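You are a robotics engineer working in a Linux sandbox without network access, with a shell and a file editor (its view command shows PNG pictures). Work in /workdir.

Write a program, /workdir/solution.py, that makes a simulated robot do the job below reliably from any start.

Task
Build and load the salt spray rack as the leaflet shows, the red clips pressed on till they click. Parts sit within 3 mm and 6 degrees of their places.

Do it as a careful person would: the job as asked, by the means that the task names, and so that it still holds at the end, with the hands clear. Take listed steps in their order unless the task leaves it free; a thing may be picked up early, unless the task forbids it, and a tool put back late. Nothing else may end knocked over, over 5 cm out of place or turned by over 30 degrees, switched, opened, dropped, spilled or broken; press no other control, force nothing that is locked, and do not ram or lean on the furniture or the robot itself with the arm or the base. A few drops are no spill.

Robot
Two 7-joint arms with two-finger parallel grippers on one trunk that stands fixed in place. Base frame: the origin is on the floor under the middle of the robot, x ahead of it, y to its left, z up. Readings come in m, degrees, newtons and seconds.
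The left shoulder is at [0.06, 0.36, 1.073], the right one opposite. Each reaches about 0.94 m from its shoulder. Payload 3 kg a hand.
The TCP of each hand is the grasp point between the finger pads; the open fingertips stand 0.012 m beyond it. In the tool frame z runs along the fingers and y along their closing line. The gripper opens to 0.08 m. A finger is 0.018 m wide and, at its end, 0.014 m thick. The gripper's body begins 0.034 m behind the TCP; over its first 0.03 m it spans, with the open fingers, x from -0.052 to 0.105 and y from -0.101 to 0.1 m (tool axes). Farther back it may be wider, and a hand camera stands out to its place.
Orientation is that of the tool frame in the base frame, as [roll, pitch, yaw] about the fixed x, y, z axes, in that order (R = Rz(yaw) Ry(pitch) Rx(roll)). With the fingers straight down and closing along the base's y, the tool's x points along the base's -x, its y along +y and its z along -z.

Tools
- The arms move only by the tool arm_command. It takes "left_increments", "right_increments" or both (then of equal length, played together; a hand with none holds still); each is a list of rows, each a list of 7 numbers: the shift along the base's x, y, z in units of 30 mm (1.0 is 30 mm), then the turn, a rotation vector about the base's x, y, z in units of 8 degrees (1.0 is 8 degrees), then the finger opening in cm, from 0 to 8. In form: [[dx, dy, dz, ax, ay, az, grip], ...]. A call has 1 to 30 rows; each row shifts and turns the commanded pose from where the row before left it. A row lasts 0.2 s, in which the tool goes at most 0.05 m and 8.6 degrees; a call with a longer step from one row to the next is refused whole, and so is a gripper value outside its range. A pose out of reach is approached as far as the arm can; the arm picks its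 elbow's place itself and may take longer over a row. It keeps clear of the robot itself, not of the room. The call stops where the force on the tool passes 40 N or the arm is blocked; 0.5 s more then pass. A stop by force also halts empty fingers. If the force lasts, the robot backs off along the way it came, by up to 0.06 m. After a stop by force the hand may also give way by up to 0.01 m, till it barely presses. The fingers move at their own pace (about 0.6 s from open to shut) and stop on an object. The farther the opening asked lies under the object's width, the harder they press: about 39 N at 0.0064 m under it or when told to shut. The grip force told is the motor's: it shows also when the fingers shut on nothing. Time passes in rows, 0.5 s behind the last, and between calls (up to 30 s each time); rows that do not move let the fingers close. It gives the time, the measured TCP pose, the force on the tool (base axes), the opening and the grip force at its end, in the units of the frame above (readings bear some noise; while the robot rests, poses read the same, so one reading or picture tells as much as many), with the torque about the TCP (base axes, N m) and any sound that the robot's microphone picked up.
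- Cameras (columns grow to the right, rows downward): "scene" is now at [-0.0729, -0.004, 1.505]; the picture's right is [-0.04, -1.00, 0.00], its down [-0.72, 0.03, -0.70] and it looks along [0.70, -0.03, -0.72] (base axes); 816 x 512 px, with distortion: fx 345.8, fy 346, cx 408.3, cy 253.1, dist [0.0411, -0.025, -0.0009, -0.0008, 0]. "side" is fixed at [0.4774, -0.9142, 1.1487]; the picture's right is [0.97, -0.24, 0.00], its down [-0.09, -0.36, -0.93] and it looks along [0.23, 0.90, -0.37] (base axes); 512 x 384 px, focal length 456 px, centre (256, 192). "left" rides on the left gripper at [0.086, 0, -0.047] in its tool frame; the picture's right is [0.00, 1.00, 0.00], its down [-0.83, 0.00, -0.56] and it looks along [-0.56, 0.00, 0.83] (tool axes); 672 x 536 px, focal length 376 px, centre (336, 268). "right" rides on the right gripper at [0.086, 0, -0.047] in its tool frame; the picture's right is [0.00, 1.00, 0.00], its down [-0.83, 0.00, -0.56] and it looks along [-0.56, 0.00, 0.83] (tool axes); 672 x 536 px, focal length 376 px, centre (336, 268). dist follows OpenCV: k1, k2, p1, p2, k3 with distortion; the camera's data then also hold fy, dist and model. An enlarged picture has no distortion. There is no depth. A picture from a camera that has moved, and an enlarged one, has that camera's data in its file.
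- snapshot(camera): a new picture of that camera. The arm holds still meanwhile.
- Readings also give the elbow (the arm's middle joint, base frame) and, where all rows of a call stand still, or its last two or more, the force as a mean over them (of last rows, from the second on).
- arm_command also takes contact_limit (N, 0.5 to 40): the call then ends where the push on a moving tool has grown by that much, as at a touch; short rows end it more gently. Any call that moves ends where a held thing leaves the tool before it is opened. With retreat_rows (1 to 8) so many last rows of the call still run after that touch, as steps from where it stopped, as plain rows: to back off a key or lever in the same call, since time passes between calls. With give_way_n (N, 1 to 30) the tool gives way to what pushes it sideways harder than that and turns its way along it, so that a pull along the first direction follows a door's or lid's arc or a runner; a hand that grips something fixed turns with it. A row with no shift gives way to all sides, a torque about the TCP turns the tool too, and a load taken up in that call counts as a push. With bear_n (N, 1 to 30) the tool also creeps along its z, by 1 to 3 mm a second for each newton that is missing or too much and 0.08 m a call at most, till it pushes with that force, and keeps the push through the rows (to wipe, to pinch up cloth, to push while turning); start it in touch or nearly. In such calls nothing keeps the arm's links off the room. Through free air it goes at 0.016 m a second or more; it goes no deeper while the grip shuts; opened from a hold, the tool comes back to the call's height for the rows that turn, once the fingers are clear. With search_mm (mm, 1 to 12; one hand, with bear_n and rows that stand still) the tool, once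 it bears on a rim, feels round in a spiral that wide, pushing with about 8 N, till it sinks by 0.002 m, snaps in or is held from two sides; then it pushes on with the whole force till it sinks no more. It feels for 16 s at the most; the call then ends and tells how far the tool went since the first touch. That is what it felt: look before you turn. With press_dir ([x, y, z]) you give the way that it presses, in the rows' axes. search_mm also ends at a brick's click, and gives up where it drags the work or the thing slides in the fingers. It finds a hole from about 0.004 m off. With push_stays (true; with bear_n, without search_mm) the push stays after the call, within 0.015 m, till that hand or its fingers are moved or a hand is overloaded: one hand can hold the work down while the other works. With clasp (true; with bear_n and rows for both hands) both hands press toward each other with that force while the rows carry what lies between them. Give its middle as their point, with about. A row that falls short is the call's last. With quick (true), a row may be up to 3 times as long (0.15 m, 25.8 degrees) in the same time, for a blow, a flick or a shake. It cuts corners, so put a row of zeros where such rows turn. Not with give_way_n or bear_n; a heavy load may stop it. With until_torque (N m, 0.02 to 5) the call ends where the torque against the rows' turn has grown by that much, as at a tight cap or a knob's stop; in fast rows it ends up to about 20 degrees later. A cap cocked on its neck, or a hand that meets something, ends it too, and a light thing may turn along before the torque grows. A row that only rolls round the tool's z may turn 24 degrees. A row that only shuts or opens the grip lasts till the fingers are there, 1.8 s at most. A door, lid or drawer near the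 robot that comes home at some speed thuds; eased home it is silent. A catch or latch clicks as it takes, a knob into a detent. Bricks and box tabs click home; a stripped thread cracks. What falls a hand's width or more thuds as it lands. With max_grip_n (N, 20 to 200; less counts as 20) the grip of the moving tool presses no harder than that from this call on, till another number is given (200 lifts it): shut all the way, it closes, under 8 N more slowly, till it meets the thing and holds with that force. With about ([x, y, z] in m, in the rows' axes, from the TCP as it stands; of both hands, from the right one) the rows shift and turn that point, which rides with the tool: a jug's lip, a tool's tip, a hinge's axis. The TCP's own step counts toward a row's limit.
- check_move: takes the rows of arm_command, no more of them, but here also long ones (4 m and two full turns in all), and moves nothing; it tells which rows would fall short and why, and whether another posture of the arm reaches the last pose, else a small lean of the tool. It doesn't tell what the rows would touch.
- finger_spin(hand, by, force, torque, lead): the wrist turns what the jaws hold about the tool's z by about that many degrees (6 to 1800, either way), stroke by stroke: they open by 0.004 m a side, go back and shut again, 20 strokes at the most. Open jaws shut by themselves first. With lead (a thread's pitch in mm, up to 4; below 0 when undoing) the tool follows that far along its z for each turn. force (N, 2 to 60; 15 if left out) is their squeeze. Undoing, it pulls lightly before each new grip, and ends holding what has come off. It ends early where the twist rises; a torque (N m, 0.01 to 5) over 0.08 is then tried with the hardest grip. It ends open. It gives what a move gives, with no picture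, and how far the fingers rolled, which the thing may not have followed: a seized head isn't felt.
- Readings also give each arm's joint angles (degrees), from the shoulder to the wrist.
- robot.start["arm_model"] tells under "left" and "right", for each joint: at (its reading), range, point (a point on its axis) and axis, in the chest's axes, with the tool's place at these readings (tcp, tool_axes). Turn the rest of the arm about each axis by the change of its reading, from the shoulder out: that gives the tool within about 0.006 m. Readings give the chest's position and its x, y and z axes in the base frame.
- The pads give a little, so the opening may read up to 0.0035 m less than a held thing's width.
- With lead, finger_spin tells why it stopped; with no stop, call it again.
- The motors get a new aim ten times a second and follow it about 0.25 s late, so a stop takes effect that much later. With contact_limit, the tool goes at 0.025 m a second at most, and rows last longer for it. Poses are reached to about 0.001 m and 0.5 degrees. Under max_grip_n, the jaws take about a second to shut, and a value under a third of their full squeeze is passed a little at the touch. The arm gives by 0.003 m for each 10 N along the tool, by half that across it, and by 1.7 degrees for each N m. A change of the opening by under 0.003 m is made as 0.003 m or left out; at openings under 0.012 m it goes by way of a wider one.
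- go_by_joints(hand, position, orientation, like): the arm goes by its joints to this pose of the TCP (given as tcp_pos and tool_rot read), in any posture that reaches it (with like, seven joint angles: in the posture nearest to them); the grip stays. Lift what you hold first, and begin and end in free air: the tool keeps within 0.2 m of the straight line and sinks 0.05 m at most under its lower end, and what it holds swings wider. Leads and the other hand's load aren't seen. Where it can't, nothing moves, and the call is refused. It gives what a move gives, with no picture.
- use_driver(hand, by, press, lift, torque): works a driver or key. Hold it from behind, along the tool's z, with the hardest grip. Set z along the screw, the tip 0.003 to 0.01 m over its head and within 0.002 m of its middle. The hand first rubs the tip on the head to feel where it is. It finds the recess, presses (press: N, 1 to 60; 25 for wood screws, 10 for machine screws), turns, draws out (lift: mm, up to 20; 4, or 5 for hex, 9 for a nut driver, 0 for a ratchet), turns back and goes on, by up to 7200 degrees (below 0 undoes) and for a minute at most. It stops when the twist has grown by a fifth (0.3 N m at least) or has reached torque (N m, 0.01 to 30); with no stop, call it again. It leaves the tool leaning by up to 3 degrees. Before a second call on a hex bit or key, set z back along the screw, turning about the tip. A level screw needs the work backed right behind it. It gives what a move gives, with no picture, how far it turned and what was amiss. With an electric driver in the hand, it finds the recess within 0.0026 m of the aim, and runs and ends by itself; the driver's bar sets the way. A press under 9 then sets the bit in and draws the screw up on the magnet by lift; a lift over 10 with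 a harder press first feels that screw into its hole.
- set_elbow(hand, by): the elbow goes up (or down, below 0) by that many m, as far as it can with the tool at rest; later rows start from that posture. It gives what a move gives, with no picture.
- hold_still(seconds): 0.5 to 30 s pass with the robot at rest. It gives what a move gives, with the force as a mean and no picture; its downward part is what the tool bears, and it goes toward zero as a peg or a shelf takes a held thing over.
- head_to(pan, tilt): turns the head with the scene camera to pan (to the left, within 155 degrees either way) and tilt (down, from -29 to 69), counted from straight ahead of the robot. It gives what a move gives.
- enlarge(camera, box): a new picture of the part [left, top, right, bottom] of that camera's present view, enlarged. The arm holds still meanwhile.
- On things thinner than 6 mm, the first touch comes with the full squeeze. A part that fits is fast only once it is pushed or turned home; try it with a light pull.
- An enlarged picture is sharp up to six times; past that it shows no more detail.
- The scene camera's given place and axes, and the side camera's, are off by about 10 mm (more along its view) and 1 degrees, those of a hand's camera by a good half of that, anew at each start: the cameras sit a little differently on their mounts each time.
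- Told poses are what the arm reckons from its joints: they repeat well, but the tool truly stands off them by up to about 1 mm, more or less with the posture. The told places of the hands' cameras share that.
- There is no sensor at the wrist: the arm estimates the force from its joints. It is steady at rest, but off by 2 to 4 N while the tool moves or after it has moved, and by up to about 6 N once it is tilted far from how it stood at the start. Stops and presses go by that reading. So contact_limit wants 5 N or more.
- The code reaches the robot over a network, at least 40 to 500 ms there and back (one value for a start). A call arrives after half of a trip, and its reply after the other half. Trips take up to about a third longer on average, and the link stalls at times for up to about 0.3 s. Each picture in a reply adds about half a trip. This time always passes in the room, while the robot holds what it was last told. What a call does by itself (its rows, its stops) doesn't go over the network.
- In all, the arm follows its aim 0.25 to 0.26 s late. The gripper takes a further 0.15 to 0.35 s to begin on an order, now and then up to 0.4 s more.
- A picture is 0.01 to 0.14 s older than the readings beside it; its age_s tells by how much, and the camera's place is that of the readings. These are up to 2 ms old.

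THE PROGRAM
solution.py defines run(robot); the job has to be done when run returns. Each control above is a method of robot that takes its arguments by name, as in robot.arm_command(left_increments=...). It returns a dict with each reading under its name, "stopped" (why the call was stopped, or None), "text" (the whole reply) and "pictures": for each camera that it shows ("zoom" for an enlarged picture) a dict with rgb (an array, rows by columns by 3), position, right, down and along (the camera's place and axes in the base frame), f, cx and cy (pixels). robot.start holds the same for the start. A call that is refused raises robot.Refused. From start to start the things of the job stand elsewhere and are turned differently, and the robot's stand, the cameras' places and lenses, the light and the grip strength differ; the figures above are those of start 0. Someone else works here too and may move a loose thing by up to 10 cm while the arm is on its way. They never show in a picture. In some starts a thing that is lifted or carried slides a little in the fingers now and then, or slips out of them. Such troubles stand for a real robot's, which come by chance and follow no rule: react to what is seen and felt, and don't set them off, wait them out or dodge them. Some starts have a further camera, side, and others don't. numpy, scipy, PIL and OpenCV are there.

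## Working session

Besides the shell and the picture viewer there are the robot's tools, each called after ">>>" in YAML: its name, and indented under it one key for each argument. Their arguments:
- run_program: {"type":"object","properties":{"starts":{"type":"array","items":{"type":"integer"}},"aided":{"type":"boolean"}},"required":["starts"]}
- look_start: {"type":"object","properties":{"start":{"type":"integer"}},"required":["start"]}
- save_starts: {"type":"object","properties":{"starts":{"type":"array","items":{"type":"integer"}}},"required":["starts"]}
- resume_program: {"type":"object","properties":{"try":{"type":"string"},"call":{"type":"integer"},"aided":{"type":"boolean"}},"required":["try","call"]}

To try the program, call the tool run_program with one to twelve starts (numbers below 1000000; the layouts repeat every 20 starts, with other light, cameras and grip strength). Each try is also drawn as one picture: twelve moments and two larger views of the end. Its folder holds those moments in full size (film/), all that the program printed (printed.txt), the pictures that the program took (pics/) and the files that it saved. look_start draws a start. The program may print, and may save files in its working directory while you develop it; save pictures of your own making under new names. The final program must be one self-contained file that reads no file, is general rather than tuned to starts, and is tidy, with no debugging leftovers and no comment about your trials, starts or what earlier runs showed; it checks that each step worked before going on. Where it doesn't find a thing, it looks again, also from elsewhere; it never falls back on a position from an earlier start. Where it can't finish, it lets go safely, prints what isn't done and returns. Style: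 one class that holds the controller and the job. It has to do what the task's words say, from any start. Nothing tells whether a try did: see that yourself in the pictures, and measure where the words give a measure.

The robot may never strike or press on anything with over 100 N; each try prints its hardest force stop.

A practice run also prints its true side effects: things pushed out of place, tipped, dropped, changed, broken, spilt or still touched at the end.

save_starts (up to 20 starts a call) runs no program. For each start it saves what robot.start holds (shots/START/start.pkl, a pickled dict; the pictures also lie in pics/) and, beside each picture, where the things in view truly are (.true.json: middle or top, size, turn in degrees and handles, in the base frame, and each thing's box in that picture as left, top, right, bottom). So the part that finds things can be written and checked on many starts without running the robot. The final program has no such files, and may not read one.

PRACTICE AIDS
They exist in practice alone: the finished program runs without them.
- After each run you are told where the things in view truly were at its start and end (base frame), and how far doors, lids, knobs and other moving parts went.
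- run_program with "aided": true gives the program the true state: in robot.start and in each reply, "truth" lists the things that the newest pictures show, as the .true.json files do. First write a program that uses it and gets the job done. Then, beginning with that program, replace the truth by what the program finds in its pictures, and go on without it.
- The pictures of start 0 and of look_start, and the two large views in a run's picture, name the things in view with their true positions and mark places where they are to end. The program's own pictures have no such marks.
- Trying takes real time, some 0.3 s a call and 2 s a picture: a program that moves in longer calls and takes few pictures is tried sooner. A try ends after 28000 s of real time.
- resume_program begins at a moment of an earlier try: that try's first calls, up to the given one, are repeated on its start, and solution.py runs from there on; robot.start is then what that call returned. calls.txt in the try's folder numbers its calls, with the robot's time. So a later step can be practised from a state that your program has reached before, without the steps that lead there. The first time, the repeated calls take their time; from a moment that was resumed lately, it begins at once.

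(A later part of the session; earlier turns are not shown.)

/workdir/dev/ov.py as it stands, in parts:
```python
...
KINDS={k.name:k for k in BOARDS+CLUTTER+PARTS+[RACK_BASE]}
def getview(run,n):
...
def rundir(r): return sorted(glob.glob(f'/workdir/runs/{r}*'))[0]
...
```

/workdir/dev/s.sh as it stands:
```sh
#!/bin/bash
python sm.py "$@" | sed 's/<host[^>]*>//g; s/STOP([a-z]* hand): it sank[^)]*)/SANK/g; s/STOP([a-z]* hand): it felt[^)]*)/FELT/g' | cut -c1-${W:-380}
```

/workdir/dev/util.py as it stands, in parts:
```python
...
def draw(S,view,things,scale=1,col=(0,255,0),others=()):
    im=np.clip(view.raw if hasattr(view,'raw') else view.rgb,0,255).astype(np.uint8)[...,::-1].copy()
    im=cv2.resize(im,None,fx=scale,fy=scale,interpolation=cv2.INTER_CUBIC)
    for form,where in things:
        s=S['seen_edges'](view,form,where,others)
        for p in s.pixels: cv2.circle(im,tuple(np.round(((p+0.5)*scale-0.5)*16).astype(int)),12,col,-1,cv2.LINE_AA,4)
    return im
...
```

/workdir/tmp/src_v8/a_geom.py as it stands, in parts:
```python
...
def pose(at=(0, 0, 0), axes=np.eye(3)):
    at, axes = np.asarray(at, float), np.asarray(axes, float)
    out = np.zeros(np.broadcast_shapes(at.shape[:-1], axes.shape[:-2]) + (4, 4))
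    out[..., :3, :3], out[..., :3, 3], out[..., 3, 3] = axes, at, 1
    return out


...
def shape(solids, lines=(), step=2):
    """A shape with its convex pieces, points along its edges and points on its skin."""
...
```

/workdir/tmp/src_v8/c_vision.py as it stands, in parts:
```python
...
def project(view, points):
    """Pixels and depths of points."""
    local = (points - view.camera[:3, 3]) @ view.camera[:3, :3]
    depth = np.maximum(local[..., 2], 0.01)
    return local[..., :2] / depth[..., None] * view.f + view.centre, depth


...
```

```bash
cd /workdir/dev; export OMP_NUM_THREADS=1; W=520 ./s.sh 031_start120;  W=420 ./s.sh 031_start130
```

```text
== 031_start120
 survey done, missing []
#50 l cheek c0.0 l0 (0.638,0.308) | seat l0 <base 0.85 2.0mm 0deg> short 12.7 short 11.7 short 0.9
#68 l bar c2.9 l30 (0.799,0.231) | seat l31 
#81 l bar c1.7 l10 (0.738,0.211) | seat l10  
#94 l clip c23.0 l30 (0.861,0.243) | park l29 (0.706,0.364) <held 0.37 0.6mm 1deg> SETBACK #104 the clip did not get down to the bench | park l60 (0.717,0.316) <held 0.92 16.6mm 1deg> SETBACK #107 the clip slid in the fingers | park l61 (0.718,0.231)
#113 l clip c7.5 l45 g4 (0.703,0.215) | seat l46 <base 0.82 1.8mm 0deg> short 2.9 snap(Fz 2.3)
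#165 r zinc bolt c3.9 l15 (0.769,-0.295) | seat l14 <base 0.83 3.0mm 0deg>
#194 r black bolt c2.3 l15 (0.666,-0.278) LEFT@[0.6658, -0.2775, 0.8537] SETBACK #199 the black bolt did not come up
#200 <recheck funnel share 0.58> <recheck zinc bolt share 0.52> r black bolt c2.5 l15 (0.665,-0.277) | seat l15
#232 r black bolt c2.3 l15 (0.862,-0.391) LEFT@[0.8608, -0.3903, 0.8232] SETBACK #237 the black bolt did not come up
#238 <recheck zinc bolt share 0.45> r black bolt c3.7 l10 (0.862,-0.392) | seat l10
#257 r zinc bolt c18.4 l45 (0.609,-0.457) <held 0.71 3.5mm 15deg> | seat l34 short 16.7 short 16.7 short 14.5 SETBACK #271 the zinc bolt did not go in | seat l34 short 13.6 short 13.5 SANK short 5.4 SETBACK #279 the zinc bolt did not go in | park l37 (0.688,-0.48) <held 0.66 2.5mm 5deg> SETBACK #282 the zinc bolt slid in the fingers | park l45 (0.602,-0.012) <held 0.64 0.3mm 1deg>
#289 l zinc bolt c14.5 l47 (0.602,-0.016) <confirm 0.72 2.4mm 1deg> <held 0.55 0.2mm 1deg> | seat l39 <held 0.51 0.1mm 1deg> SETBACK #299 the zinc bolt slid in the fingers | park l47 (0.682,0.391) <held 0.64 0.1mm 1deg>
#306 l zinc bolt c17.6 l37 (0.679,0.393) | seat l48 <held 0.65 4.3mm 24deg> SETBACK #314 the zinc bolt slid in the fingers | seat l24 <held 0.35 0.3mm 1deg> SETBACK #317 the zinc bolt slid in the fingers | park l25 (0.705,0.373) <held 0.64 4.4mm 5deg> SETBACK #321 the zinc bolt slid in the fingers | park l30 (0.696,0.38) <held 0.59 0.4mm 1deg>
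#327 l zinc bolt c4.1 l5 (0.694,0.369) <confirm 0.11 2.3mm 1deg> SETBACK #329 the zinc bolt is not where it was
#330 l zinc bolt c25.3 l26 (0.737,0.362) | seat l60 LEFT@[0.768, 0.2848, 0.8349] SETBACK #343 the hand was stopped on its way
#344 DRAG r zinc bolt cost 196 [ 0.633 -0.018  0.761] [-13. -15.   0.] l2 <confirm 0.40 2.0mm 2deg> SETBACK #354 the zinc bolt is not where it was
#355 STUCK no zinc bolt can be found and taken seated 11 of 15, calls 418, sim 1179 s, real 1423 s
== 031_start130
 survey done, missing []
#66 l bar c0.3 l10 (0.745,0.348) | seat l10 LEFT@[0.753, 0.3019, 0.8465] SETBACK #73 the hand was stopped on its way
#74 l bar c0.4 l10 (0.747,0.347) | seat l10 LEFT@[0.763, 0.2467, 0.8634] SETBACK #87 the hand was stopped on its way
#88 l bar c2.1 l17 (0.892,0.356) | seat l20 
#109 l bar c1.8 l20 (0.756,0.281) | seat l10 
#123 l clip c1.1 l25 (0.628,0.318) | seat l26  snap(Fz 2.7)
#138 r clip c21.9 l40 (0.54,0.003) | park l52 (0.651,-0.42) SETBACK #153 the clip did not get down to the bench | park l50 (0.651,-0.42) SETBACK #160 the clip did not get down to the bench | park l50 (0.651,-0.42) SETBACK #167 the clip did not get down to the bench | park l51 (0.651,-0.42) THUD
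#176 r clip c3.7 l50 (0.659,-0.415) <confirm 0.00 0.0mm 0deg> SETBACK #181 the clip is not where it was
#182 r clip c31.4 l11 g4 (0.729,-0.229) <confirm 0.93 0.5mm 3deg> SETBACK #196 the fingers met something beside the clip
#197 <recheck funnel share 0.58> r clip c31.4 l11 g4 (0.729,-0.229) SETBACK #212 the fingers met something beside the clip
#213 r zinc bolt c13.9 l5 (0.653,-0.339) SETBACK #227 the fingers met something beside the zinc bolt
#228 <recheck clip share 0.46> r zinc bolt c13.9 l5 (0.651,-0.34) SETBACK #242 the fingers met something beside the zinc bolt
#243 <recheck clip share 0.41> r clip c31.5 l11 g4 (0.728,-0.229) SETBACK #256 the fingers met something beside the clip
#257 r clip c31.4 l11 g4 (0.728,-0.229) SETBACK #270 the fingers met something beside the clip
#271 r clip c31.4 l11 g4 (0.728,-0.23) SETBACK #284 the fingers met something beside the clip
#285 <recheck zinc bolt share 0.58> r clip c33.9 l18 g4 (0.729,-0.225) <confirm 0.50 0.2mm 2deg> SETBACK #298 the clip is not where it was
#299 r clip c27.7 l18 g-4 (0.702,-0.259) <confirm 0.17 0.8mm 1deg> SETBACK #314 the clip is not where it was
#315 r clip c31.5 l11 g4 (0.728,-0.229) SETBACK #328 the fingers met something beside the clip
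#329 r clip c31.5 l11 g4 (0.728,-0.229) SETBACK #342 the fingers met something beside the clip
#343 r clip c31.5 l11 g4 (0.728,-0.23) SETBACK #356 the fingers met something beside the clip
#357 r clip c30.5 l11 (0.728,-0.229) SETBACK #370 the fingers met something beside the clip
#371 r clip c32.4 l13 (0.729,-0.228) <confirm 0.55 4.1mm 2deg> SETBACK #384 the clip is not where it was
#385 r black bolt c12.6 l0 (0.661,-0.174) SETBACK #400 the fingers met something beside the black bolt
#401 <recheck clip share 0.49> r black bolt c12.6 l2 (0.663,-0.175) <confirm 0.00 0.0mm 0deg> SETBACK #413 the black bolt is not where it was STUCK a clip does not go into its place seated 5 of 15, calls 417, sim 845 s, real 975 s
```

```bash
cd /workdir/runs/031_start130; awk '/#138 /,/#230 /' log.txt | cut -c1-250 | sed 's/stopped in row/SIR/; s/the force on the tool changed by as much as was asked.*/contact/' | head -120
```

```text
  #138 look l off [0.3 0.2 0.2] [-0.  0.  0.]
   base base share 0.89 moved [ 0.4  0.1 -0.1] [0.  0.  0.1]
CHECKPOINT 138
TAKE right clip cost 21.9 lean 40 give 0 lift 0.0 open 19 at [0.54  0.003 0.756]
  #139 366s arm_c l n=27  pos [0.4188, 0.4497, 1.0742] F [-0.3, -1.2, 0.4] op 0.0234 gf 0.1 j [-30, -33, 14, 149, 9, 63, -82] |   
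  #140 369s go_by r n=0 {'hand': 'right', 'position': [0.6298999999999999, -0.36, 1.0131], 'orientation': [180.0, 0.0, 120.00000000000001], 'like': [5.923165766245053e-05, 7.224890807291474, 0.00040990554968574165, 118.31793317144074, 0.0064208608699
  #141 376s arm_c r n=30  pos [0.5571, -0.0678, 0.8454] F [0.4, 4.5, -0.3] op 0.0184 gf 0.1 j [26, 23, 3, 127, -84, 19, -21] |   
  #142 380s arm_c r n=13  pos [0.5402, 0.0039, 0.7864] F [-0.1, 3.4, -1.8] op 0.0184 gf 0.0 j [34, 34, 5, 118, -98, 29, -46] |   
  #143 look r off [-0.5 -0.3  0. ] [0.  0.1 0. ]
   confirm clip share 0.94 moved [-0.7  0.4  0.4] [0.5 0.4 0.2]
  #144 383s arm_c r n=8 {'contact_limit': 7} pos [0.5407, 0.0036, 0.7568] F [0.8, 3.8, -0.5] op 0.0184 gf 0.1 j [35, 39, 4, 116, -101, 29, -43] |   
  #145 385s arm_c r n=1 {'max_grip_n': 200} pos [0.5407, 0.0035, 0.7569] F [0.8, 3.6, -0.5] op 0.0104 gf 41.8 j [35, 39, 4, 116, -101, 29, -43] |   
  #146 388s arm_c r n=10  pos [0.5406, 0.0036, 0.8065] F [-0.1, 4.4, -0.8] op 0.0104 gf 42.3 j [34, 32, 5, 120, -95, 29, -49] |   
  #147 look r off [-0.4 -0.5 -0.1] [0.  0.1 0. ]
   held clip share 0.91 moved [0.1 0.3 0.7] [ 0.6 -1.5  0.4]
PUT  park cost 17.8 lean 52 give 0 lift 0.0 open 19 at [ 0.651 -0.42   0.811]
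  #148 397s arm_c r n=30  pos [0.7071, -0.1596, 0.8743] F [-1.1, 2.7, -1.1] op 0.0104 gf 42.1 j [-30, 46, 42, 110, -89, 7, -209] |   
  #149 398s arm_c r n=16  pos [0.7073, -0.1612, 0.8752] F [-0.4, 1.8, -0.1] op 0.0104 gf 41.6 j [-31, 46, 42, 110, -90, 7, -209] |   
  #150 402s arm_c r n=28  pos [0.6814, -0.2823, 0.8555] F [-1.0, 3.4, -0.9] op 0.0104 gf 42.2 j [-48, 56, 50, 100, -162, -11, -210] |   
  #151 look r off [-0.5 -1.   0.3] [0.  0.1 0. ]
   held clip share 0.93 moved [ 0.6  0.1 -0.1] [ 0.2 -1.2 -0.2]
  #152 403s arm_c r n=30 {'contact_limit': 6} pos [0.6816, -0.2836, 0.8568] F [-0.9, 1.3, -0.8] op 0.0104 gf 41.0 j [-48, 56, 50, 100, -162, -11, -210] |   
  #153 404s arm_c r n=30 {'contact_limit': 6} pos [0.6817, -0.2847, 0.8568] F [-1.7, 2.9, -0.2] op 0.0104 gf 42.0 j [-47, 56, 50, 100, -163, -12, -210] |   
SETBACK #153 the clip did not get down to the bench
  #154 406s arm_c r n=5  pos [0.6814, -0.2844, 0.8867] F [-0.8, 4.1, -1.6] op 0.0104 gf 42.6 j [-47, 52, 50, 100, -161, -14, -208] |   
PUT  park cost 17.7 lean 50 give 0 lift 0.0 open 19 at [ 0.651 -0.42   0.811]
  #155 411s arm_c r n=19  pos [0.681, -0.2909, 0.8874] F [-1.8, 1.8, 0.2] op 0.0104 gf 42.2 j [-48, 52, 50, 99, -163, -16, -210] |   
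  #156 412s arm_c r n=16  pos [0.6807, -0.291, 0.8879] F [-0.9, 2.8, -0.5] op 0.0104 gf 42.1 j [-47, 51, 49, 99, -163, -16, -209] |   
  #157 look r off [-0.3 -0.6  0. ] [ 0. -0. -0.]
   held clip share 0.91 moved [ 0.1  0.1 -0.1] [-0.1 -0.   0. ]
  #158 414s arm_c r n=30 {'contact_limit': 6} pos [0.6809, -0.2922, 0.8876] F [-0.9, 1.5, -0.7] op 0.0104 gf 42.1 j [-46, 51, 48, 99, -163, -17, -209] |   
  #159 415s arm_c r n=30 {'contact_limit': 6} pos [0.6809, -0.2931, 0.8876] F [-1.2, 1.6, -0.1] op 0.0104 gf 42.1 j [-46, 51, 48, 99, -163, -17, -209] |   
  #160 416s arm_c r n=3 {'contact_limit': 6} pos [0.681, -0.2931, 0.8876] F [-0.3, 2.4, 0.2] op 0.0104 gf 41.7 j [-46, 51, 48, 98, -163, -17, -209] |   
SETBACK #160 the clip did not get down to the bench
  #161 418s arm_c r n=5  pos [0.6809, -0.2938, 0.918] F [-1.3, 3.2, 0.2] op 0.0104 gf 41.9 j [-46, 47, 48, 98, -162, -20, -208] |   
PUT  park cost 17.7 lean 50 give 0 lift 0.0 open 19 at [ 0.651 -0.42   0.811]
  #162 423s arm_c r n=19  pos [0.6805, -0.2991, 0.9191] F [-1.4, 3.6, -1.2] op 0.0104 gf 42.1 j [-46, 47, 48, 97, -164, -21, -209] |   
  #163 424s arm_c r n=17  pos [0.6804, -0.2989, 0.9191] F [-1.4, 3.8, -1.1] op 0.0104 gf 42.5 j [-46, 47, 48, 97, -164, -21, -209] |   
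  #164 look r off [-0.5 -0.6  0.1] [-0.  0.  0.]
   held clip share 0.91 moved [ 0.1  0.  -0. ] [-0.1  0.1  0.1]
  #165 425s arm_c r n=30 {'contact_limit': 6} pos [0.6806, -0.2999, 0.9179] F [-1.1, 1.7, -0.9] op 0.0104 gf 42.1 j [-45, 47, 48, 97, -164, -21, -209] |   
  #166 426s arm_c r n=30 {'contact_limit': 6} pos [0.6807, -0.2999, 0.918] F [-1.1, 1.7, -0.9] op 0.0104 gf 41.8 j [-45, 47, 48, 97, -164, -21, -209] |   
  #167 427s arm_c r n=7 {'contact_limit': 6} pos [0.6806, -0.3007, 0.9185] F [-0.7, 2.9, -1.0] op 0.0104 gf 42.3 j [-44, 46, 46, 97, -164, -22, -208] |   
SETBACK #167 the clip did not get down to the bench
  #168 429s arm_c r n=5  pos [0.6804, -0.3004, 0.9482] F [-0.4, 2.8, -1.5] op 0.0104 gf 41.1 j [-44, 43, 47, 96, -163, -24, -206] |   
PUT  park cost 17.7 lean 51 give 0 lift 0.0 open 19 at [ 0.651 -0.42   0.811]
  #169 434s arm_c r n=18  pos [0.6796, -0.3052, 0.9486] F [-0.7, 2.3, -1.2] op 0.0104 gf 42.2 j [-45, 43, 47, 96, -164, -25, -209] |   
  #170 435s arm_c r n=18  pos [0.6796, -0.3052, 0.9492] F [-0.8, 2.5, -1.1] op 0.0104 gf 42.0 j [-45, 43, 48, 96, -164, -25, -209] |   
  #171 look r off [-0.3 -0.3 -0.2] [0. 0. 0.]
   held clip share 0.90 moved [ 0.1  0.  -0. ] [-0.   0.1 -0. ]
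  #172 437s arm_c r n=30 {'contact_limit': 6} pos [0.6797, -0.305, 0.9483] F [-1.0, 2.0, -1.3] op 0.0104 gf 41.5 j [-44, 43, 46, 95, -164, -26, -208] |   
  #173 438s arm_c r n=30 {'contact_limit': 6} pos [0.6799, -0.3062, 0.948] F [0.0, 2.7, -1.6] op 0.0104 gf 42.6 j [-44, 43, 46, 95, -164, -26, -208] |   
  #174 439s arm_c r n=14 {'contact_limit': 6} pos [0.6799, -0.306, 0.9469] F [0.0, 1.6, -1.2] op 0.0104 gf 42.4 j [-44, 43, 46, 95, -164, -26, -208] |   
  #175 441s arm_c r n=1  pos [0.6799, -0.306, 0.947] F [-0.1, 1.5, -0.9] op 0.0184 gf 0.1 j [-44, 43, 46, 95, -164, -26, -208] |  thud 
  #176 443s arm_c r n=6  pos [0.68, -0.3055, 1.0014] F [-1.7, 2.3, -1.0] op 0.0184 gf 0.1 j [-43, 38, 46, 93, -163, -31, -205] |   
CHECKPOINT 176
TAKE right clip cost 3.7 lean 50 give 0 lift 0.0 open 24 at [ 0.659 -0.415  0.785]
  #177 445s arm_c r n=30  pos [0.6783, -0.3076, 0.999] F [-0.9, 1.8, 0.1] op 0.0234 gf 0.0 j [-42, 38, 45, 92, -165, -33, -193] |   
  #178 446s arm_c r n=30  pos [0.6769, -0.3102, 0.9927] F [-0.1, 1.7, 0.2] op 0.0234 gf 0.1 j [-43, 39, 46, 92, -165, -33, -199] |   
  #179 447s arm_c r n=4  pos [0.6758, -0.3105, 0.9916] F [-2.2, 3.3, -0.4] op 0.0234 gf 0.0 j [-43, 39, 46, 92, -165, -33, -199] |   
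  #180 448s arm_c r n=19  pos [0.6742, -0.3117, 0.9884] F [-1.5, 2.0, 0.3] op 0.0234 gf 0.0 j [-43, 39, 45, 93, -165, -33, -198] |   
  #181 look r off [-0.2 -0.5  0.1] [-0.1  0.  -0.1]
   confirm clip share 0.00 moved [0. 0. 0.] [0. 0. 0.]
SETBACK #181 the clip is not where it was
  #182 449s arm_c r n=4  pos [0.673, -0.3104, 0.9981] F [-0.9, 2.2, -1.9] op 0.0234 gf 0.0 j [-43, 37, 46, 93, -164, -33, -198] |   
CHECKPOINT 182
  #183 451s arm_c r n=12  pos [0.6715, -0.3127, 0.9971] F [-1.3, 2.0, -0.4] op 0.0796 gf 0.0 j [-44, 37, 46, 94, -164, -32, -198] |   
  #184 452s arm_c r n=20  pos [0.6693, -0.3148, 0.9948] F [-0.6, 1.7, -0.2] op 0.0796 gf 0.0 j [-43, 37, 45, 94, -164, -33, -198] |   
  #185 look r off [-0.6 -0.5 -0. ] [-0.   0.  -0.1]
  #186 454s arm_c r n=19  pos [0.6631, -0.3188, 0.9937] F [-0.8, 3.0, -0.3] op 0.0796 gf 0.0 j [-43, 35, 44, 96, -162, -33, -194] |   
  #187 456s arm_c r n=13  pos [0.6457, -0.3375, 0.9773] F [-0.3, 2.5, -0.2] op 0.0796 gf 0.1 j [-37, 30, 34, 98, -163, -33, -169] |   
  #188 look r off [-0.1 -0.6 -0.1] [-0.1 -0.   0. ]
  #189 459s arm_c r n=29  pos [0.5578, -0.3546, 0.967] F [0.4, 2.5, 1.2] op 0.0796 gf 0.1 j [-42, 18, 35, 115, -163, -33, -133] |   
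  #190 460s arm_c r n=18  pos [0.5792, -0.3614, 0.9593] F [-0.5, 1.5, 0.0] op 0.0796 gf 0.1 j [-24, 19, 18, 110, -164, -33, -113] |   
  #191 look r off [-0.4 -0.5 -0.1] [-0.1  0.   0. ]
   recheck specimen board share 0.90 moved [-0.5 -0.  -0.2] [ 0.   0.1 -0.1]
TAKE right clip cost 31.4 lean 11 give 4 lift 0.7 open 19 at [ 0.729 -0.229  0.764]
  #192 467s arm_c r n=30  pos [0.5858, -0.3545, 0.9546] F [0.2, 2.3, -0.8] op 0.0184 gf 0.0 j [-20, 20, 14, 109, -164, -33, -102] |   
  #193 470s arm_c r n=8  pos [0.5935, -0.3479, 0.8916] F [-0.6, 1.9, -1.0] op 0.0184 gf 0.0 j [-18, 27, 11, 110, -156, -27, -120] |   
  #194 472s arm_c r n=22  pos [0.6275, -0.3165, 0.8646] F [-0.3, 1.9, 0.5] op 0.0184 gf 0.2 j [-20, 39, 18, 96, -163, -33, -153] |   
  #195 look r off [-0.6 -0.8  1. ] [-0.1  0.   0.1]
   confirm clip share 0.93 moved [-0.2 -0.4 -0.2] [ 1.4  3.1 -0. ]
  #196 473s arm_c r n=23 {'contact_limit': 7} pos [0.63, -0.3132, 0.8612] F [-0.9, 1.3, -1.3] op 0.0184 gf 0.3 j [-20, 40, 19, 95, -164, -33, -155] |   
SETBACK #196 the fingers met something beside the clip
  #197 474s arm_c r n=5  pos [0.6285, -0.3122, 0.8755] F [0.2, 1.9, -0.9] op 0.0184 gf 0.0 j [-20, 38, 19, 96, -164, -33, -155] |   
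CHECKPOINT 197
  #198 476s arm_c r n=10  pos [0.6267, -0.3119, 0.8865] F [-0.4, 1.6, -0.4] op 0.0799 gf 0.1 j [-20, 36, 20, 98, -163, -33, -155] |   
  #199 477s arm_c r n=8  pos [0.6267, -0.3119, 0.8865] F [-0.4, 1.6, -0.4] op 0.0799 gf 0.1 j [-20, 36, 20, 98, -163, -33, -155] |   
  #200 look r off [-0.7 -0.6  0.1] [ 0.  0. -0.]
  #201 480s arm_c r n=26  pos [0.5583, -0.3059, 0.8997] F [0.1, 1.8, 0.8] op 0.0799 gf 0.0 j [-13, 25, 13, 111, -163, -33, -113] |   
  #202 481s arm_c r n=24  pos [0.5662, -0.3034, 0.9001] F [-1.7, 2.2, -0.5] op 0.0799 gf 0.2 j [-10, 26, 10, 109, -164, -33, -108] |   
  #203 look r off [-0.6 -0.5 -0. ] [-0.   0.1 -0. ]
  #204 483s arm_c r n=30  pos [0.5637, -0.3046, 0.9012] F [0.2, 2.0, -0.9] op 0.0799 gf 0.0 j [-7, 25, 6, 110, -162, -33, -99] |   
  #205 484s arm_c r n=1  pos [0.5711, -0.3059, 0.9034] F [-0.8, 1.2, -0.9] op 0.0799 gf 0.0 j [-4, 25, 3, 109, -161, -33, -90] |   
  #206 486s arm_c r n=24  pos [0.5893, -0.3069, 0.9052] F [0.0, 2.3, -1.3] op 0.0799 gf 0.0 j [5, 26, -6, 106, -162, -33, -61] |   
  #207 look r off [-0.4 -0.8  0.2] [-0.1  0.   0.1]
   recheck specimen board share 0.87 moved [ 0.2 -0.  -0.3] [ 0.  -0.1 -0. ]
   recheck funnel share 0.58 moved [-0.5 -0.4 -0.1] [ 0. -0.  0.]
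TAKE right clip cost 31.4 lean 11 give 4 lift 0.8 open 19 at [ 0.729 -0.229  0.764]
  #208 493s arm_c r n=30  pos [0.5933, -0.3039, 0.9041] F [0.1, 2.6, -0.3] op 0.0185 gf 0.1 j [4, 27, -3, 105, -164, -32, -53] |   
  #209 494s arm_c r n=2  pos [0.5993, -0.3002, 0.8966] F [-0.5, 2.0, 0.8] op 0.0185 gf 0.0 j [8, 29, -7, 103, -163, -33, -44] |   
  #210 495s arm_c r n=21  pos [0.602, -0.2987, 0.8939] F [-0.5, 2.8, 0.5] op 0.0185 gf 0.0 j [9, 29, -8, 103, -162, -32, -41] |   
  #211 look r off [-0.8 -0.3  0. ] [-0.1  0.1  0. ]
   confirm clip share 0.84 moved [-0.1 -0.1 -0. ] [-0.2 -0.3 -1.1]
  #212 497s arm_c r n=27 {'contact_limit': 7} pos [0.6071, -0.295, 0.8871] F [0.3, 2.1, -0.3] op 0.0185 gf 0.1 j [12, 31, -11, 101, -161, -33, -34] |   
SETBACK #212 the fingers met something beside the clip
  #213 498s arm_c r n=5  pos [0.6059, -0.2954, 0.8938] F [0.1, 1.3, -0.3] op 0.0185 gf 0.1 j [12, 30, -12, 102, -161, -33, -34] |   
CHECKPOINT 213
  #214 500s arm_c r n=12  pos [0.605, -0.2948, 0.8984] F [0.1, 2.4, -0.9] op 0.0797 gf 0.1 j [13, 30, -12, 102, -161, -33, -34] |   
  #215 501s arm_c r n=20  pos [0.6071, -0.2946, 0.8983] F [-0.6, 1.6, -1.6] op 0.0797 gf 0.0 j [13, 30, -12, 102, -161, -33, -33] |   
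  #216 look r off [-0.6 -0.4  0. ] [-0.  0.  0.]
  #217 503s arm_c r n=25  pos [0.6072, -0.2951, 0.8994] F [-0.4, 2.9, -0.4] op 0.0797 gf 0.0 j [11, 29, -9, 102, -164, -32, -27] |   
  #218 504s arm_c r n=20  pos [0.6096, -0.2951, 0.9008] F [-0.9, 1.1, -0.8] op 0.0797 gf 0.0 j [14, 30, -13, 101, -163, -33, -20] |   
  #219 look r off [-0.7 -0.7 -0.1] [0.  0.  0.1]
  #220 506s arm_c r n=30  pos [0.6101, -0.2926, 0.901] F [-0.4, 3.1, -0.7] op 0.0797 gf 0.1 j [16, 30, -15, 102, -161, -33, -14] |   
  #221 507s arm_c r n=9  pos [0.6117, -0.2857, 0.901] F [0.4, 1.4, 0.2] op 0.0797 gf 0.0 j [16, 30, -14, 101, -162, -33, -17] |   
  #222 508s arm_c r n=16  pos [0.613, -0.2824, 0.9009] F [0.7, 1.4, -1.4] op 0.0797 gf 0.1 j [16, 30, -13, 100, -163, -33, -20] |   
  #223 look r off [-0.4 -0.4  0. ] [ 0.  0. -0.]
   recheck specimen board share 0.93 moved [-0.2  0.1  0.1] [-0.  -0.1  0. ]
TAKE right zinc bolt cost 13.9 lean 5 give 0 lift 0.0 open 26 at [ 0.653 -0.339  0.795]
```

```bash
cd /workdir/runs/031_start120; awk '/#257 /,/#346 /' log.txt | grep -v "arm_c\|go_by" | cut -c1-170; cat /workdir/dev/ov4.py; cat /workdir/dev/ck.py
```

```text
  #257 look r off [-0.8 -0.1  0.3] [0.1 0.  0.1]
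   base base share 0.83 moved [0.3 0.1 0. ] [-0. -0.  0.]
   sits black bolt share 0.83 moved [-1.  -0.7 -0.1] [ 1.1 -0.8  0.4]
CHECKPOINT 257
TAKE right zinc bolt cost 18.4 lean 45 give 0 lift 0.3 open 20 at [ 0.609 -0.457  0.76 ]
  #260 look r off [-0.7 -0.2  0.2] [ 0.  -0.   0.1]
   confirm zinc bolt share 0.69 moved [-0.9 -0.4 -0.1] [-1.   0.5  1.8]
  #264 look r off [-0.4 -0.6 -0.1] [ 0.  -0.   0.1]
   held zinc bolt share 0.71 moved [-1.2 -3.  -1.4] [-13.3   7.   -3.6]
PUT  seat cost 6.6 lean 34 give 0 lift 30.2 open 29 at [ 0.732 -0.008  0.844]
  #266 look r off [-0.8 -0.4  0.1] [ 0.1 -0.   0.1]
   held zinc bolt share 0.70 moved [-0.  0.  0.] [-0.5 -0.2  0.1]
   base base share 0.80 moved [ 0.1 -0.4  0.2] [0. 0. 0.]
   host bar share 0.89 moved [ 0.4 -0.4 -0.1] [-0.1 -0.1 -0.1]
   inserted short 16.7 miss [ -1.   -0.3 -16.7] [-0.2  0.5  0. ]
   inserted short 16.7 miss [  0.7   0.4 -16.7] [-0.3  0.2  0. ]
   inserted short 14.5 miss [  0.8  -3.2 -14.5] [-0.   0.3  0.1]
SETBACK #271 the zinc bolt did not go in
PUT  seat cost 15.3 lean 34 give 0 lift 30.3 open 29 at [ 0.733 -0.009  0.845]
  #274 look r off [-0.8 -0.5  0.2] [ 0.  -0.   0.1]
   held zinc bolt share 0.69 moved [-0.1 -0.1 -0.6] [-2.4  1.2  0. ]
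   base base share 0.80 moved [-0.3 -0.2 -0. ] [-0.  0.  0.]
   host bar share 0.91 moved [ 0.1  0.1 -0. ] [ 0. -0. -0.]
   inserted short 13.6 miss [  0.1  -0.  -13.6] [-0.3  0.5  0.1]
   inserted short 13.5 miss [ -0.1  -0.1 -13.5] [ 0.  -0.1 -0. ]
   inserted short 5.4 miss [-3.9 -2.2 -5.4] [-0.1  0.1 -0.1]
SETBACK #279 the zinc bolt did not go in
PUT  park cost 21.1 lean 37 give 0 lift 4.7 open 29 at [ 0.688 -0.48   0.776]
  #282 look r off [-0.7 -0.6  0.2] [ 0.  -0.1  0.1]
   held zinc bolt share 0.66 moved [-1.2  1.5  1.6] [-4.3 -2.6  0.1]
SETBACK #282 the zinc bolt slid in the fingers
PUT  park cost 28.1 lean 45 give 0 lift 0.0 open 20 at [ 0.602 -0.012  0.761]
  #286 look r off [-0.9 -0.5  0.3] [-0.  -0.   0.1]
   held zinc bolt share 0.64 moved [ 0.1  0.3 -0. ] [ 1.3 -0.2  0. ]
CHECKPOINT 289
TAKE left zinc bolt cost 14.5 lean 47 give 0 lift 1.5 open 20 at [ 0.602 -0.016  0.76 ]
  #293 look l off [0.3 0.  0.3] [-0.  -0.1  0.1]
   confirm zinc bolt share 0.72 moved [-0.3  2.4 -0.1] [-0.4 -0.   1.3]
  #297 look l off [ 0.6 -0.1  0.6] [ 0. -0.  0.]
   held zinc bolt share 0.55 moved [ 0.1 -0.1 -0.1] [-1.  -0.2 -0.8]
PUT  seat cost 7.2 lean 39 give 0 lift 29.2 open 29 at [0.739 0.011 0.845]
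  #299 look l off [ 0.5 -0.5  0.4] [-0.  -0.   0.1]
   held zinc bolt share 0.51 moved [-0.1 -0.   0. ] [ 0.2 -0.5 -0.3]
SETBACK #299 the zinc bolt slid in the fingers
PUT  park cost 30.6 lean 47 give 0 lift 0.1 open 20 at [0.682 0.391 0.76 ]
  #303 look l off [ 0.2 -0.3  0.3] [ 0.1 -0.1  0.1]
   held zinc bolt share 0.64 moved [-0.1 -0.1 -0. ] [-0.4  0.3 -0.4]
CHECKPOINT 306
TAKE left zinc bolt cost 17.6 lean 37 give 0 lift 1.9 open 20 at [0.679 0.393 0.76 ]
  #308 look l off [0.4 0.2 0.3] [ 0.1 -0.   0.1]
   confirm zinc bolt share 0.81 moved [-0.7  1.   0.4] [ 1.  -0.4  0.5]
  #312 look l off [0.3 0.1 0.1] [ 0.  -0.   0.2]
   held zinc bolt share 0.73 moved [-0.   0.4 -0.1] [ 2.  -0.5  0.4]
PUT  seat cost 10.7 lean 48 give 0 lift 28.7 open 29 at [0.743 0.01  0.844]
  #314 look l off [ 0.6 -0.3  0.4] [ 0.  -0.1  0.1]
   held zinc bolt share 0.65 moved [-0.9 -1.8  3.8] [-23.3   4.9  -0.8]
SETBACK #314 the zinc bolt slid in the fingers
PUT  seat cost 12.9 lean 24 give 0 lift 33.0 open 29 at [ 0.73  -0.005  0.85 ]
  #317 look l off [0.5 0.1 0.6] [ 0.  -0.1  0.1]
   held zinc bolt share 0.35 moved [-0.1  0.3 -0.1] [1.  0.9 0.6]
SETBACK #317 the zinc bolt slid in the fingers
PUT  park cost 17.7 lean 25 give 0 lift 0.0 open 29 at [0.705 0.373 0.772]
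  #321 look l off [ 0.6 -0.   0.2] [ 0.  -0.   0.1]
   held zinc bolt share 0.64 moved [ 1.3  0.3 -4.2] [ 0.9 -4.8  0.1]
SETBACK #321 the zinc bolt slid in the fingers
PUT  park cost 18.1 lean 30 give 0 lift 0.0 open 29 at [0.696 0.38  0.776]
  #324 look l off [ 0.7 -0.3  0.3] [ 0.  -0.1  0.2]
   held zinc bolt share 0.59 moved [ 0.3  0.2 -0.1] [ 1.1 -0.7  0.5]
CHECKPOINT 327
TAKE left zinc bolt cost 4.1 lean 5 give 0 lift 0.0 open 26 at [0.694 0.369 0.794]
  #329 look l off [ 0.6 -0.1  0.2] [-0.  -0.   0.1]
   confirm zinc bolt share 0.11 moved [ 0.6  2.2 -0. ] [-0.2  0.  -0.6]
SETBACK #329 the zinc bolt is not where it was
CHECKPOINT 330
  #332 look l off [ 0.4 -0.2  0.4] [ 0.  -0.   0.2]
  #334 look l off [ 0.7 -0.   0.5] [-0.  -0.   0.1]
  #336 look l off [ 0.5 -0.   0.3] [ 0.1 -0.   0. ]
   recheck frame board share 0.66 moved [-0.1 -0.2  0.1] [-0.  -0.   0.1]
TAKE left zinc bolt cost 25.3 lean 26 give 0 lift 0.0 open 20 at [0.737 0.362 0.757]
  #338 look l off [ 0.5 -0.2  0.2] [-0.  -0.   0.1]
   confirm zinc bolt share 0.79 moved [-0.9  0.   0.3] [-1.3 -0.7  2. ]
  #342 look l off [0.7 0.1 0.1] [-0.  -0.   0.1]
   held zinc bolt share 0.70 moved [ 0.1 -0.1  0. ] [ 0.4  0.3 -0.1]
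PUT  seat cost 20.5 lean 60 give 0 lift 29.0 open 29 at [0.741 0.009 0.843]
SETBACK #343 the hand was stopped on its way
CHECKPOINT 344
  #346 look l off [ 0.5 -0.3 -0. ] [ 0.  -0.1  0.2]
from ov import *
ims=[]
for a in sys.argv[1:]:
    r,n=a.split(':'); v,d,things,fits=getview(rundir(r),int(n))
    im=draw(S,v,[(t.shape,t.pose) for t in things]); cv2.putText(im,a,(5,20),0,0.7,(0,255,255),2); ims.append(im)
tile(ims,3 if len(ims)>4 else 2,'/workdir/tmp/a.png',0.75 if len(ims)>4 else 1)
from p1 import *
from ov import rundir, KINDS, getview
SEATS=[s for step in STEPS for _,s in step]
def fromck(r,n=None):
    run=rundir(r); n=n or max(int(os.path.basename(f)[2:-4]) for f in glob.glob(run+'/ck*.pkl'))
    d=pickle.load(open(f'{run}/ck{n}.pkl','rb')); b=RackBuilder(Fake(d['start0']))
    b.things=[Record(kind=KINDS[k],shape=KINDS[k].shape,pose=p,seat=None if i is None else SEATS[i]) for k,p,i in d['things']]; b.base=b.things[0]; b.bench=d['bench']
    b.lenses={h:Record(**l) for h,l in d['lenses'].items()}; b.search=lambda kind:None
    return b
def why(b,t,hand,top=5):
    k=t.kind; room=b.room(t); arm=b.arms[hand]
    tools,costs=ways(k,k.grips,k.gives,t.pose[2,:3])
    lean=np.arccos(np.clip(-(t.pose@tools)[...,2,2],-1,1))/DEG
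    tw,gi,gr=np.nonzero(lean<68); T=tools[tw,gi,gr]; s0=' %s %s at %s up %s: lean ok %d'%(hand,k.name,np.round(t.pose[:3,3],3),np.round(t.pose[2,:3],2),len(T))
    if not len(T): print(s0); return
    j,s=solve_arm(arm,t.pose@T); ok=np.isfinite(s); s0+=' reach ok %d'%ok.sum()
    tw,gi,gr,T,s,j=tw[ok],gi[ok],gr[ok],T[ok],s[ok],j[ok]
    op=least_openings(k.shape,t.pose[:3,:3],T,k.grips.widths[gr]); ok=np.isfinite(op); print(s0,' own ok',ok.sum())
    tw,gi,gr,T,s,op,j=tw[ok],gi[ok],gr[ok],T[ok],s[ok],op[ok],j[ok]
    if not len(T): return
    nd,_=lift_needed(room,t.pose@T,op); spare=headroom(room.wide, wrist_points(arm, j))
    for i in np.argsort(nd)[:top]: print('  need %.1f op %.0f give %s grip at %s lean %.0f strain %.1f spare %.0f'%(nd[i]*1000,op[i]*1000,k.gives[gi[i]],np.round((T[i]@PAD)[:3,3]*1000),lean[tw[i],gi[i],gr[i]],s[i],spare[i]*1000))
    o=rate_taking(arm,room,t); print('  finite',np.isfinite(o.cost).sum(),len(o.cost),np.round(np.sort(o.cost)[:5],1))
def near(b,name,xy): return min([t for t in b.things if t.kind.name==name],key=lambda t:norm(t.pose[:2,3]-xy))
def topmap(b,scale=0.9):
    H=height_map(b.things,b.bench)-b.bench; c=np.rint((b.base.pose[:2,3]-MAP_CORNER)/MM).astype(int)
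    im=cv2.applyColorMap(np.clip(np.sqrt(H/0.1)*255,0,255).astype(np.uint8),cv2.COLORMAP_TURBO)[c[0]-260:c[0]+300,max(0,c[1]-680):c[1]+680][::-1,::-1]
    return cv2.resize(im,None,fx=scale,fy=scale)
```

```bash
cd /workdir/dev; export OMP_NUM_THREADS=1; cat > cr.py <<'E'
# crops round the pads: raw | overlay with the fit
from ov import *
ims=[]
for a in sys.argv[1:]:
    r,n=a.split(':'); v,d,things,fits=getview(rundir(r),int(n))
    pads=np.mean([f.pose[:3,3] for f in v.fingers[:2]],0); c=project(v,pads)[0].astype(int); h=75
    f=[x for x in fits if x[0] in('held','confirm')]
    im=draw(S,v,[(KINDS[x[1]].shape,x[2]) for x in f]); raw=v.rgb[...,::-1].copy()
    sc=im.shape[1]/raw.shape[1]
    def crop(i,s=1):
        i=cv2.copyMakeBorder(i,300,300,300,300,0); x,y=(c*s+300).astype(int); k=int(h*s)
        return cv2.resize(i[y-k-int(20*s):y+k-int(20*s),x-k:x+k],(400,400),interpolation=cv2.INTER_CUBIC)
    o=np.vstack([crop(raw),crop(im,sc)]); cv2.putText(o,a,(5,20),0,0.6,(0,255,255),2); ims.append(o)
cv2.imwrite('/workdir/tmp/a.png',np.hstack(ims))
E
sed -n 1,40p ov.py; grep -n "def draw" -A14 util.py p1.py ov.py | head -40; python cr.py 031_start120:264 031_start120:274 031_start120:297 031_start120:314
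```

```text
"""ov.py RUN n1 n2 ... : overlays of logged views"""
from off import *
KINDS={k.name:k for k in BOARDS+CLUTTER+PARTS+[RACK_BASE]}
def getview(run,n):
    while not os.path.exists(f"{run}/v{n}.pkl"): n+=1
    d=pickle.load(open(f'{run}/v{n}.pkl','rb')); rgb=cv2.imread(f'{run}/v{n}.png')[...,::-1].copy()
    v=make_view(dict(d['pic'],rgb=rgb),Record(**d['lenses'][d['hand']])); v.raw=rgb
    v.fingers=[Record(shape=FINGER,pose=p) for p in d['fingers']]
    things=[Record(kind=KINDS[k],shape=KINDS[k].shape,pose=p,seat=s) for k,p,s in d['things']]
    fits=[]
    if os.path.exists(f'{run}/v{n}.fits'):
        with open(f'{run}/v{n}.fits','rb') as f:
            while True:
                try: fits.append(pickle.load(f))
                except EOFError: break
    return v,d,things,fits
def rundir(r): return sorted(glob.glob(f'/workdir/runs/{r}*'))[0]
if __name__=='__main__':
    run=rundir(sys.argv[1]); ims=[]
    for n in sys.argv[2:]:
        v,d,things,fits=getview(run,int(n))
        im=draw(S,v,[(KINDS[k].shape,p) for w,k,p in fits if w!='base'] if fits else [(t.shape,t.pose) for t in things if not t.kind.fixture])
        cv2.putText(im,n+' '+' '.join(w for w,_,_ in fits),(5,20),0,0.7,(0,255,255),2); ims.append(im)
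    tile(ims,3 if len(ims)>4 else 2,'/workdir/tmp/a.png',0.75 if len(ims)>4 else 1)
util.py:7:def draw(S,view,things,scale=1,col=(0,255,0),others=()):
util.py-8-    im=np.clip(view.raw if hasattr(view,'raw') else view.rgb,0,255).astype(np.uint8)[...,::-1].copy()
util.py-9-    im=cv2.resize(im,None,fx=scale,fy=scale,interpolation=cv2.INTER_CUBIC)
util.py-10-    for form,where in things:
util.py-11-        s=S['seen_edges'](view,form,where,others)
util.py-12-        for p in s.pixels: cv2.circle(im,tuple(np.round(((p+0.5)*scale-0.5)*16).astype(int)),12,col,-1,cv2.LINE_AA,4)
util.py-13-    return im
util.py-14-def ortho(S,view,where,ex,ey,o,w,h,res=0.2,grid=10):
util.py-15-    """rectified picture of a plane of a shape's frame; mm"""
util.py-16-    xs=np.arange(-w/2,w/2,res)+res/2; ys=np.arange(-h/2,h/2,res)+res/2
util.py-17-    P=(np.array(o)+xs[None,:,None]*np.array(ex)+ys[:,None,None]*np.array(ey))/1000
util.py-18-    uv,_=S['project'](view,S['carry'](where,P.reshape(-1,3)))
util.py-19-    im=cv2.remap(np.ascontiguousarray(view.raw),uv.reshape(len(ys),len(xs),2).astype(np.float32),None,cv2.INTER_CUBIC)[...,::-1].copy()
util.py-20-    ov=im.copy(); ox=np.dot(o,ex); oy=np.dot(o,ey); sx=np.sum(ex); sy=np.sum(ey)
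util.py-21-    if grid:
```

View /workdir/tmp/a.png

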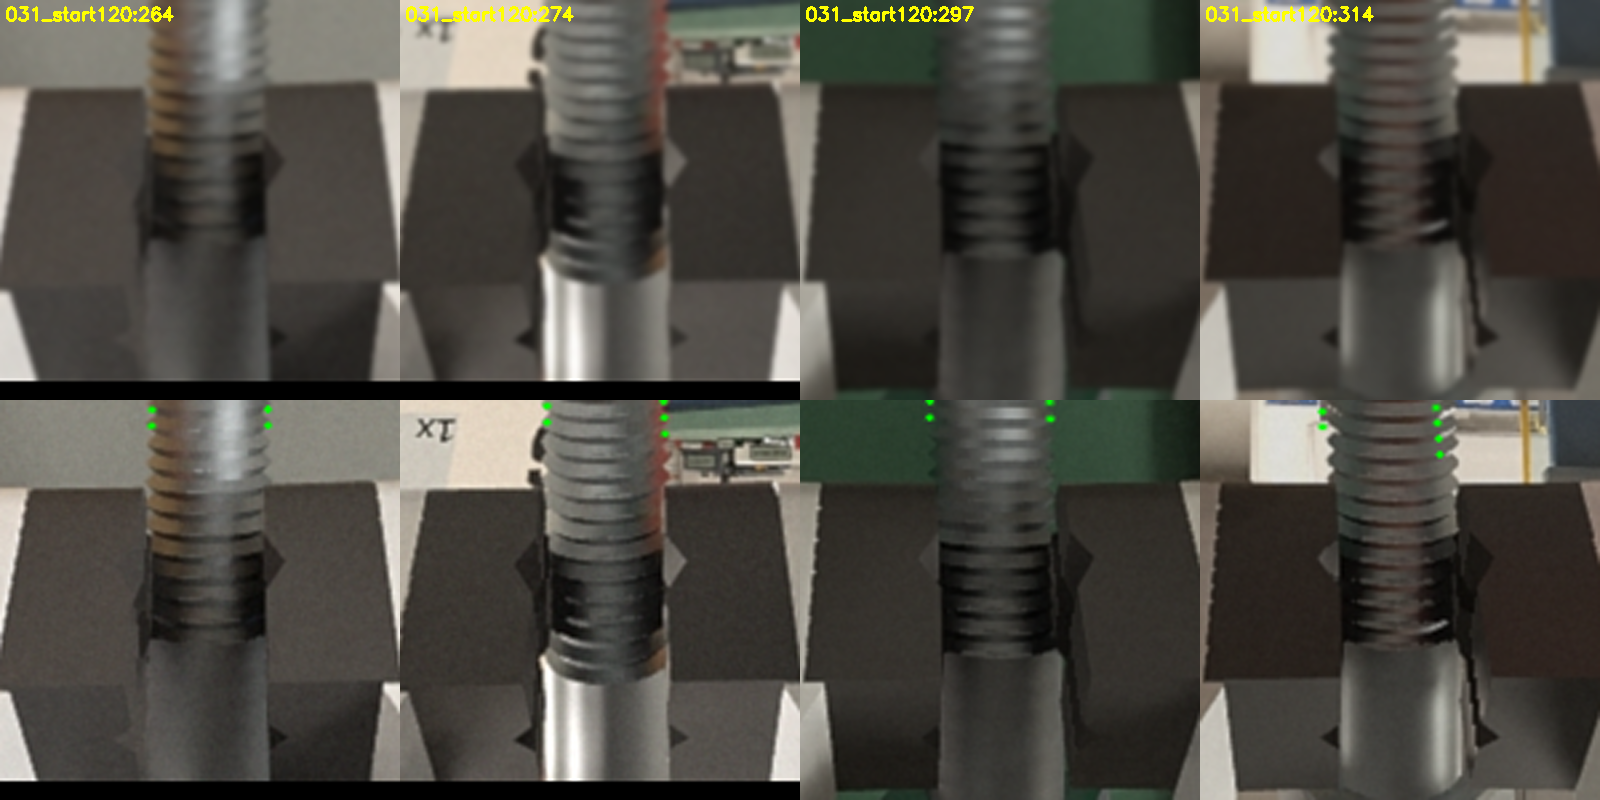

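```bash
cd /workdir/dev; export OMP_NUM_THREADS=1; sed -i 's/h=75/h=int(os.environ.get("H",150))/; s/int(20\*s)/int(h*0.55*s)/g; s/(400,400)/(320,320)/' cr.py; python cr.py 031_start120:264 031_start120:274 031_start120:297 031_start120:312 031_start120:314
```

```text
(no output)
```

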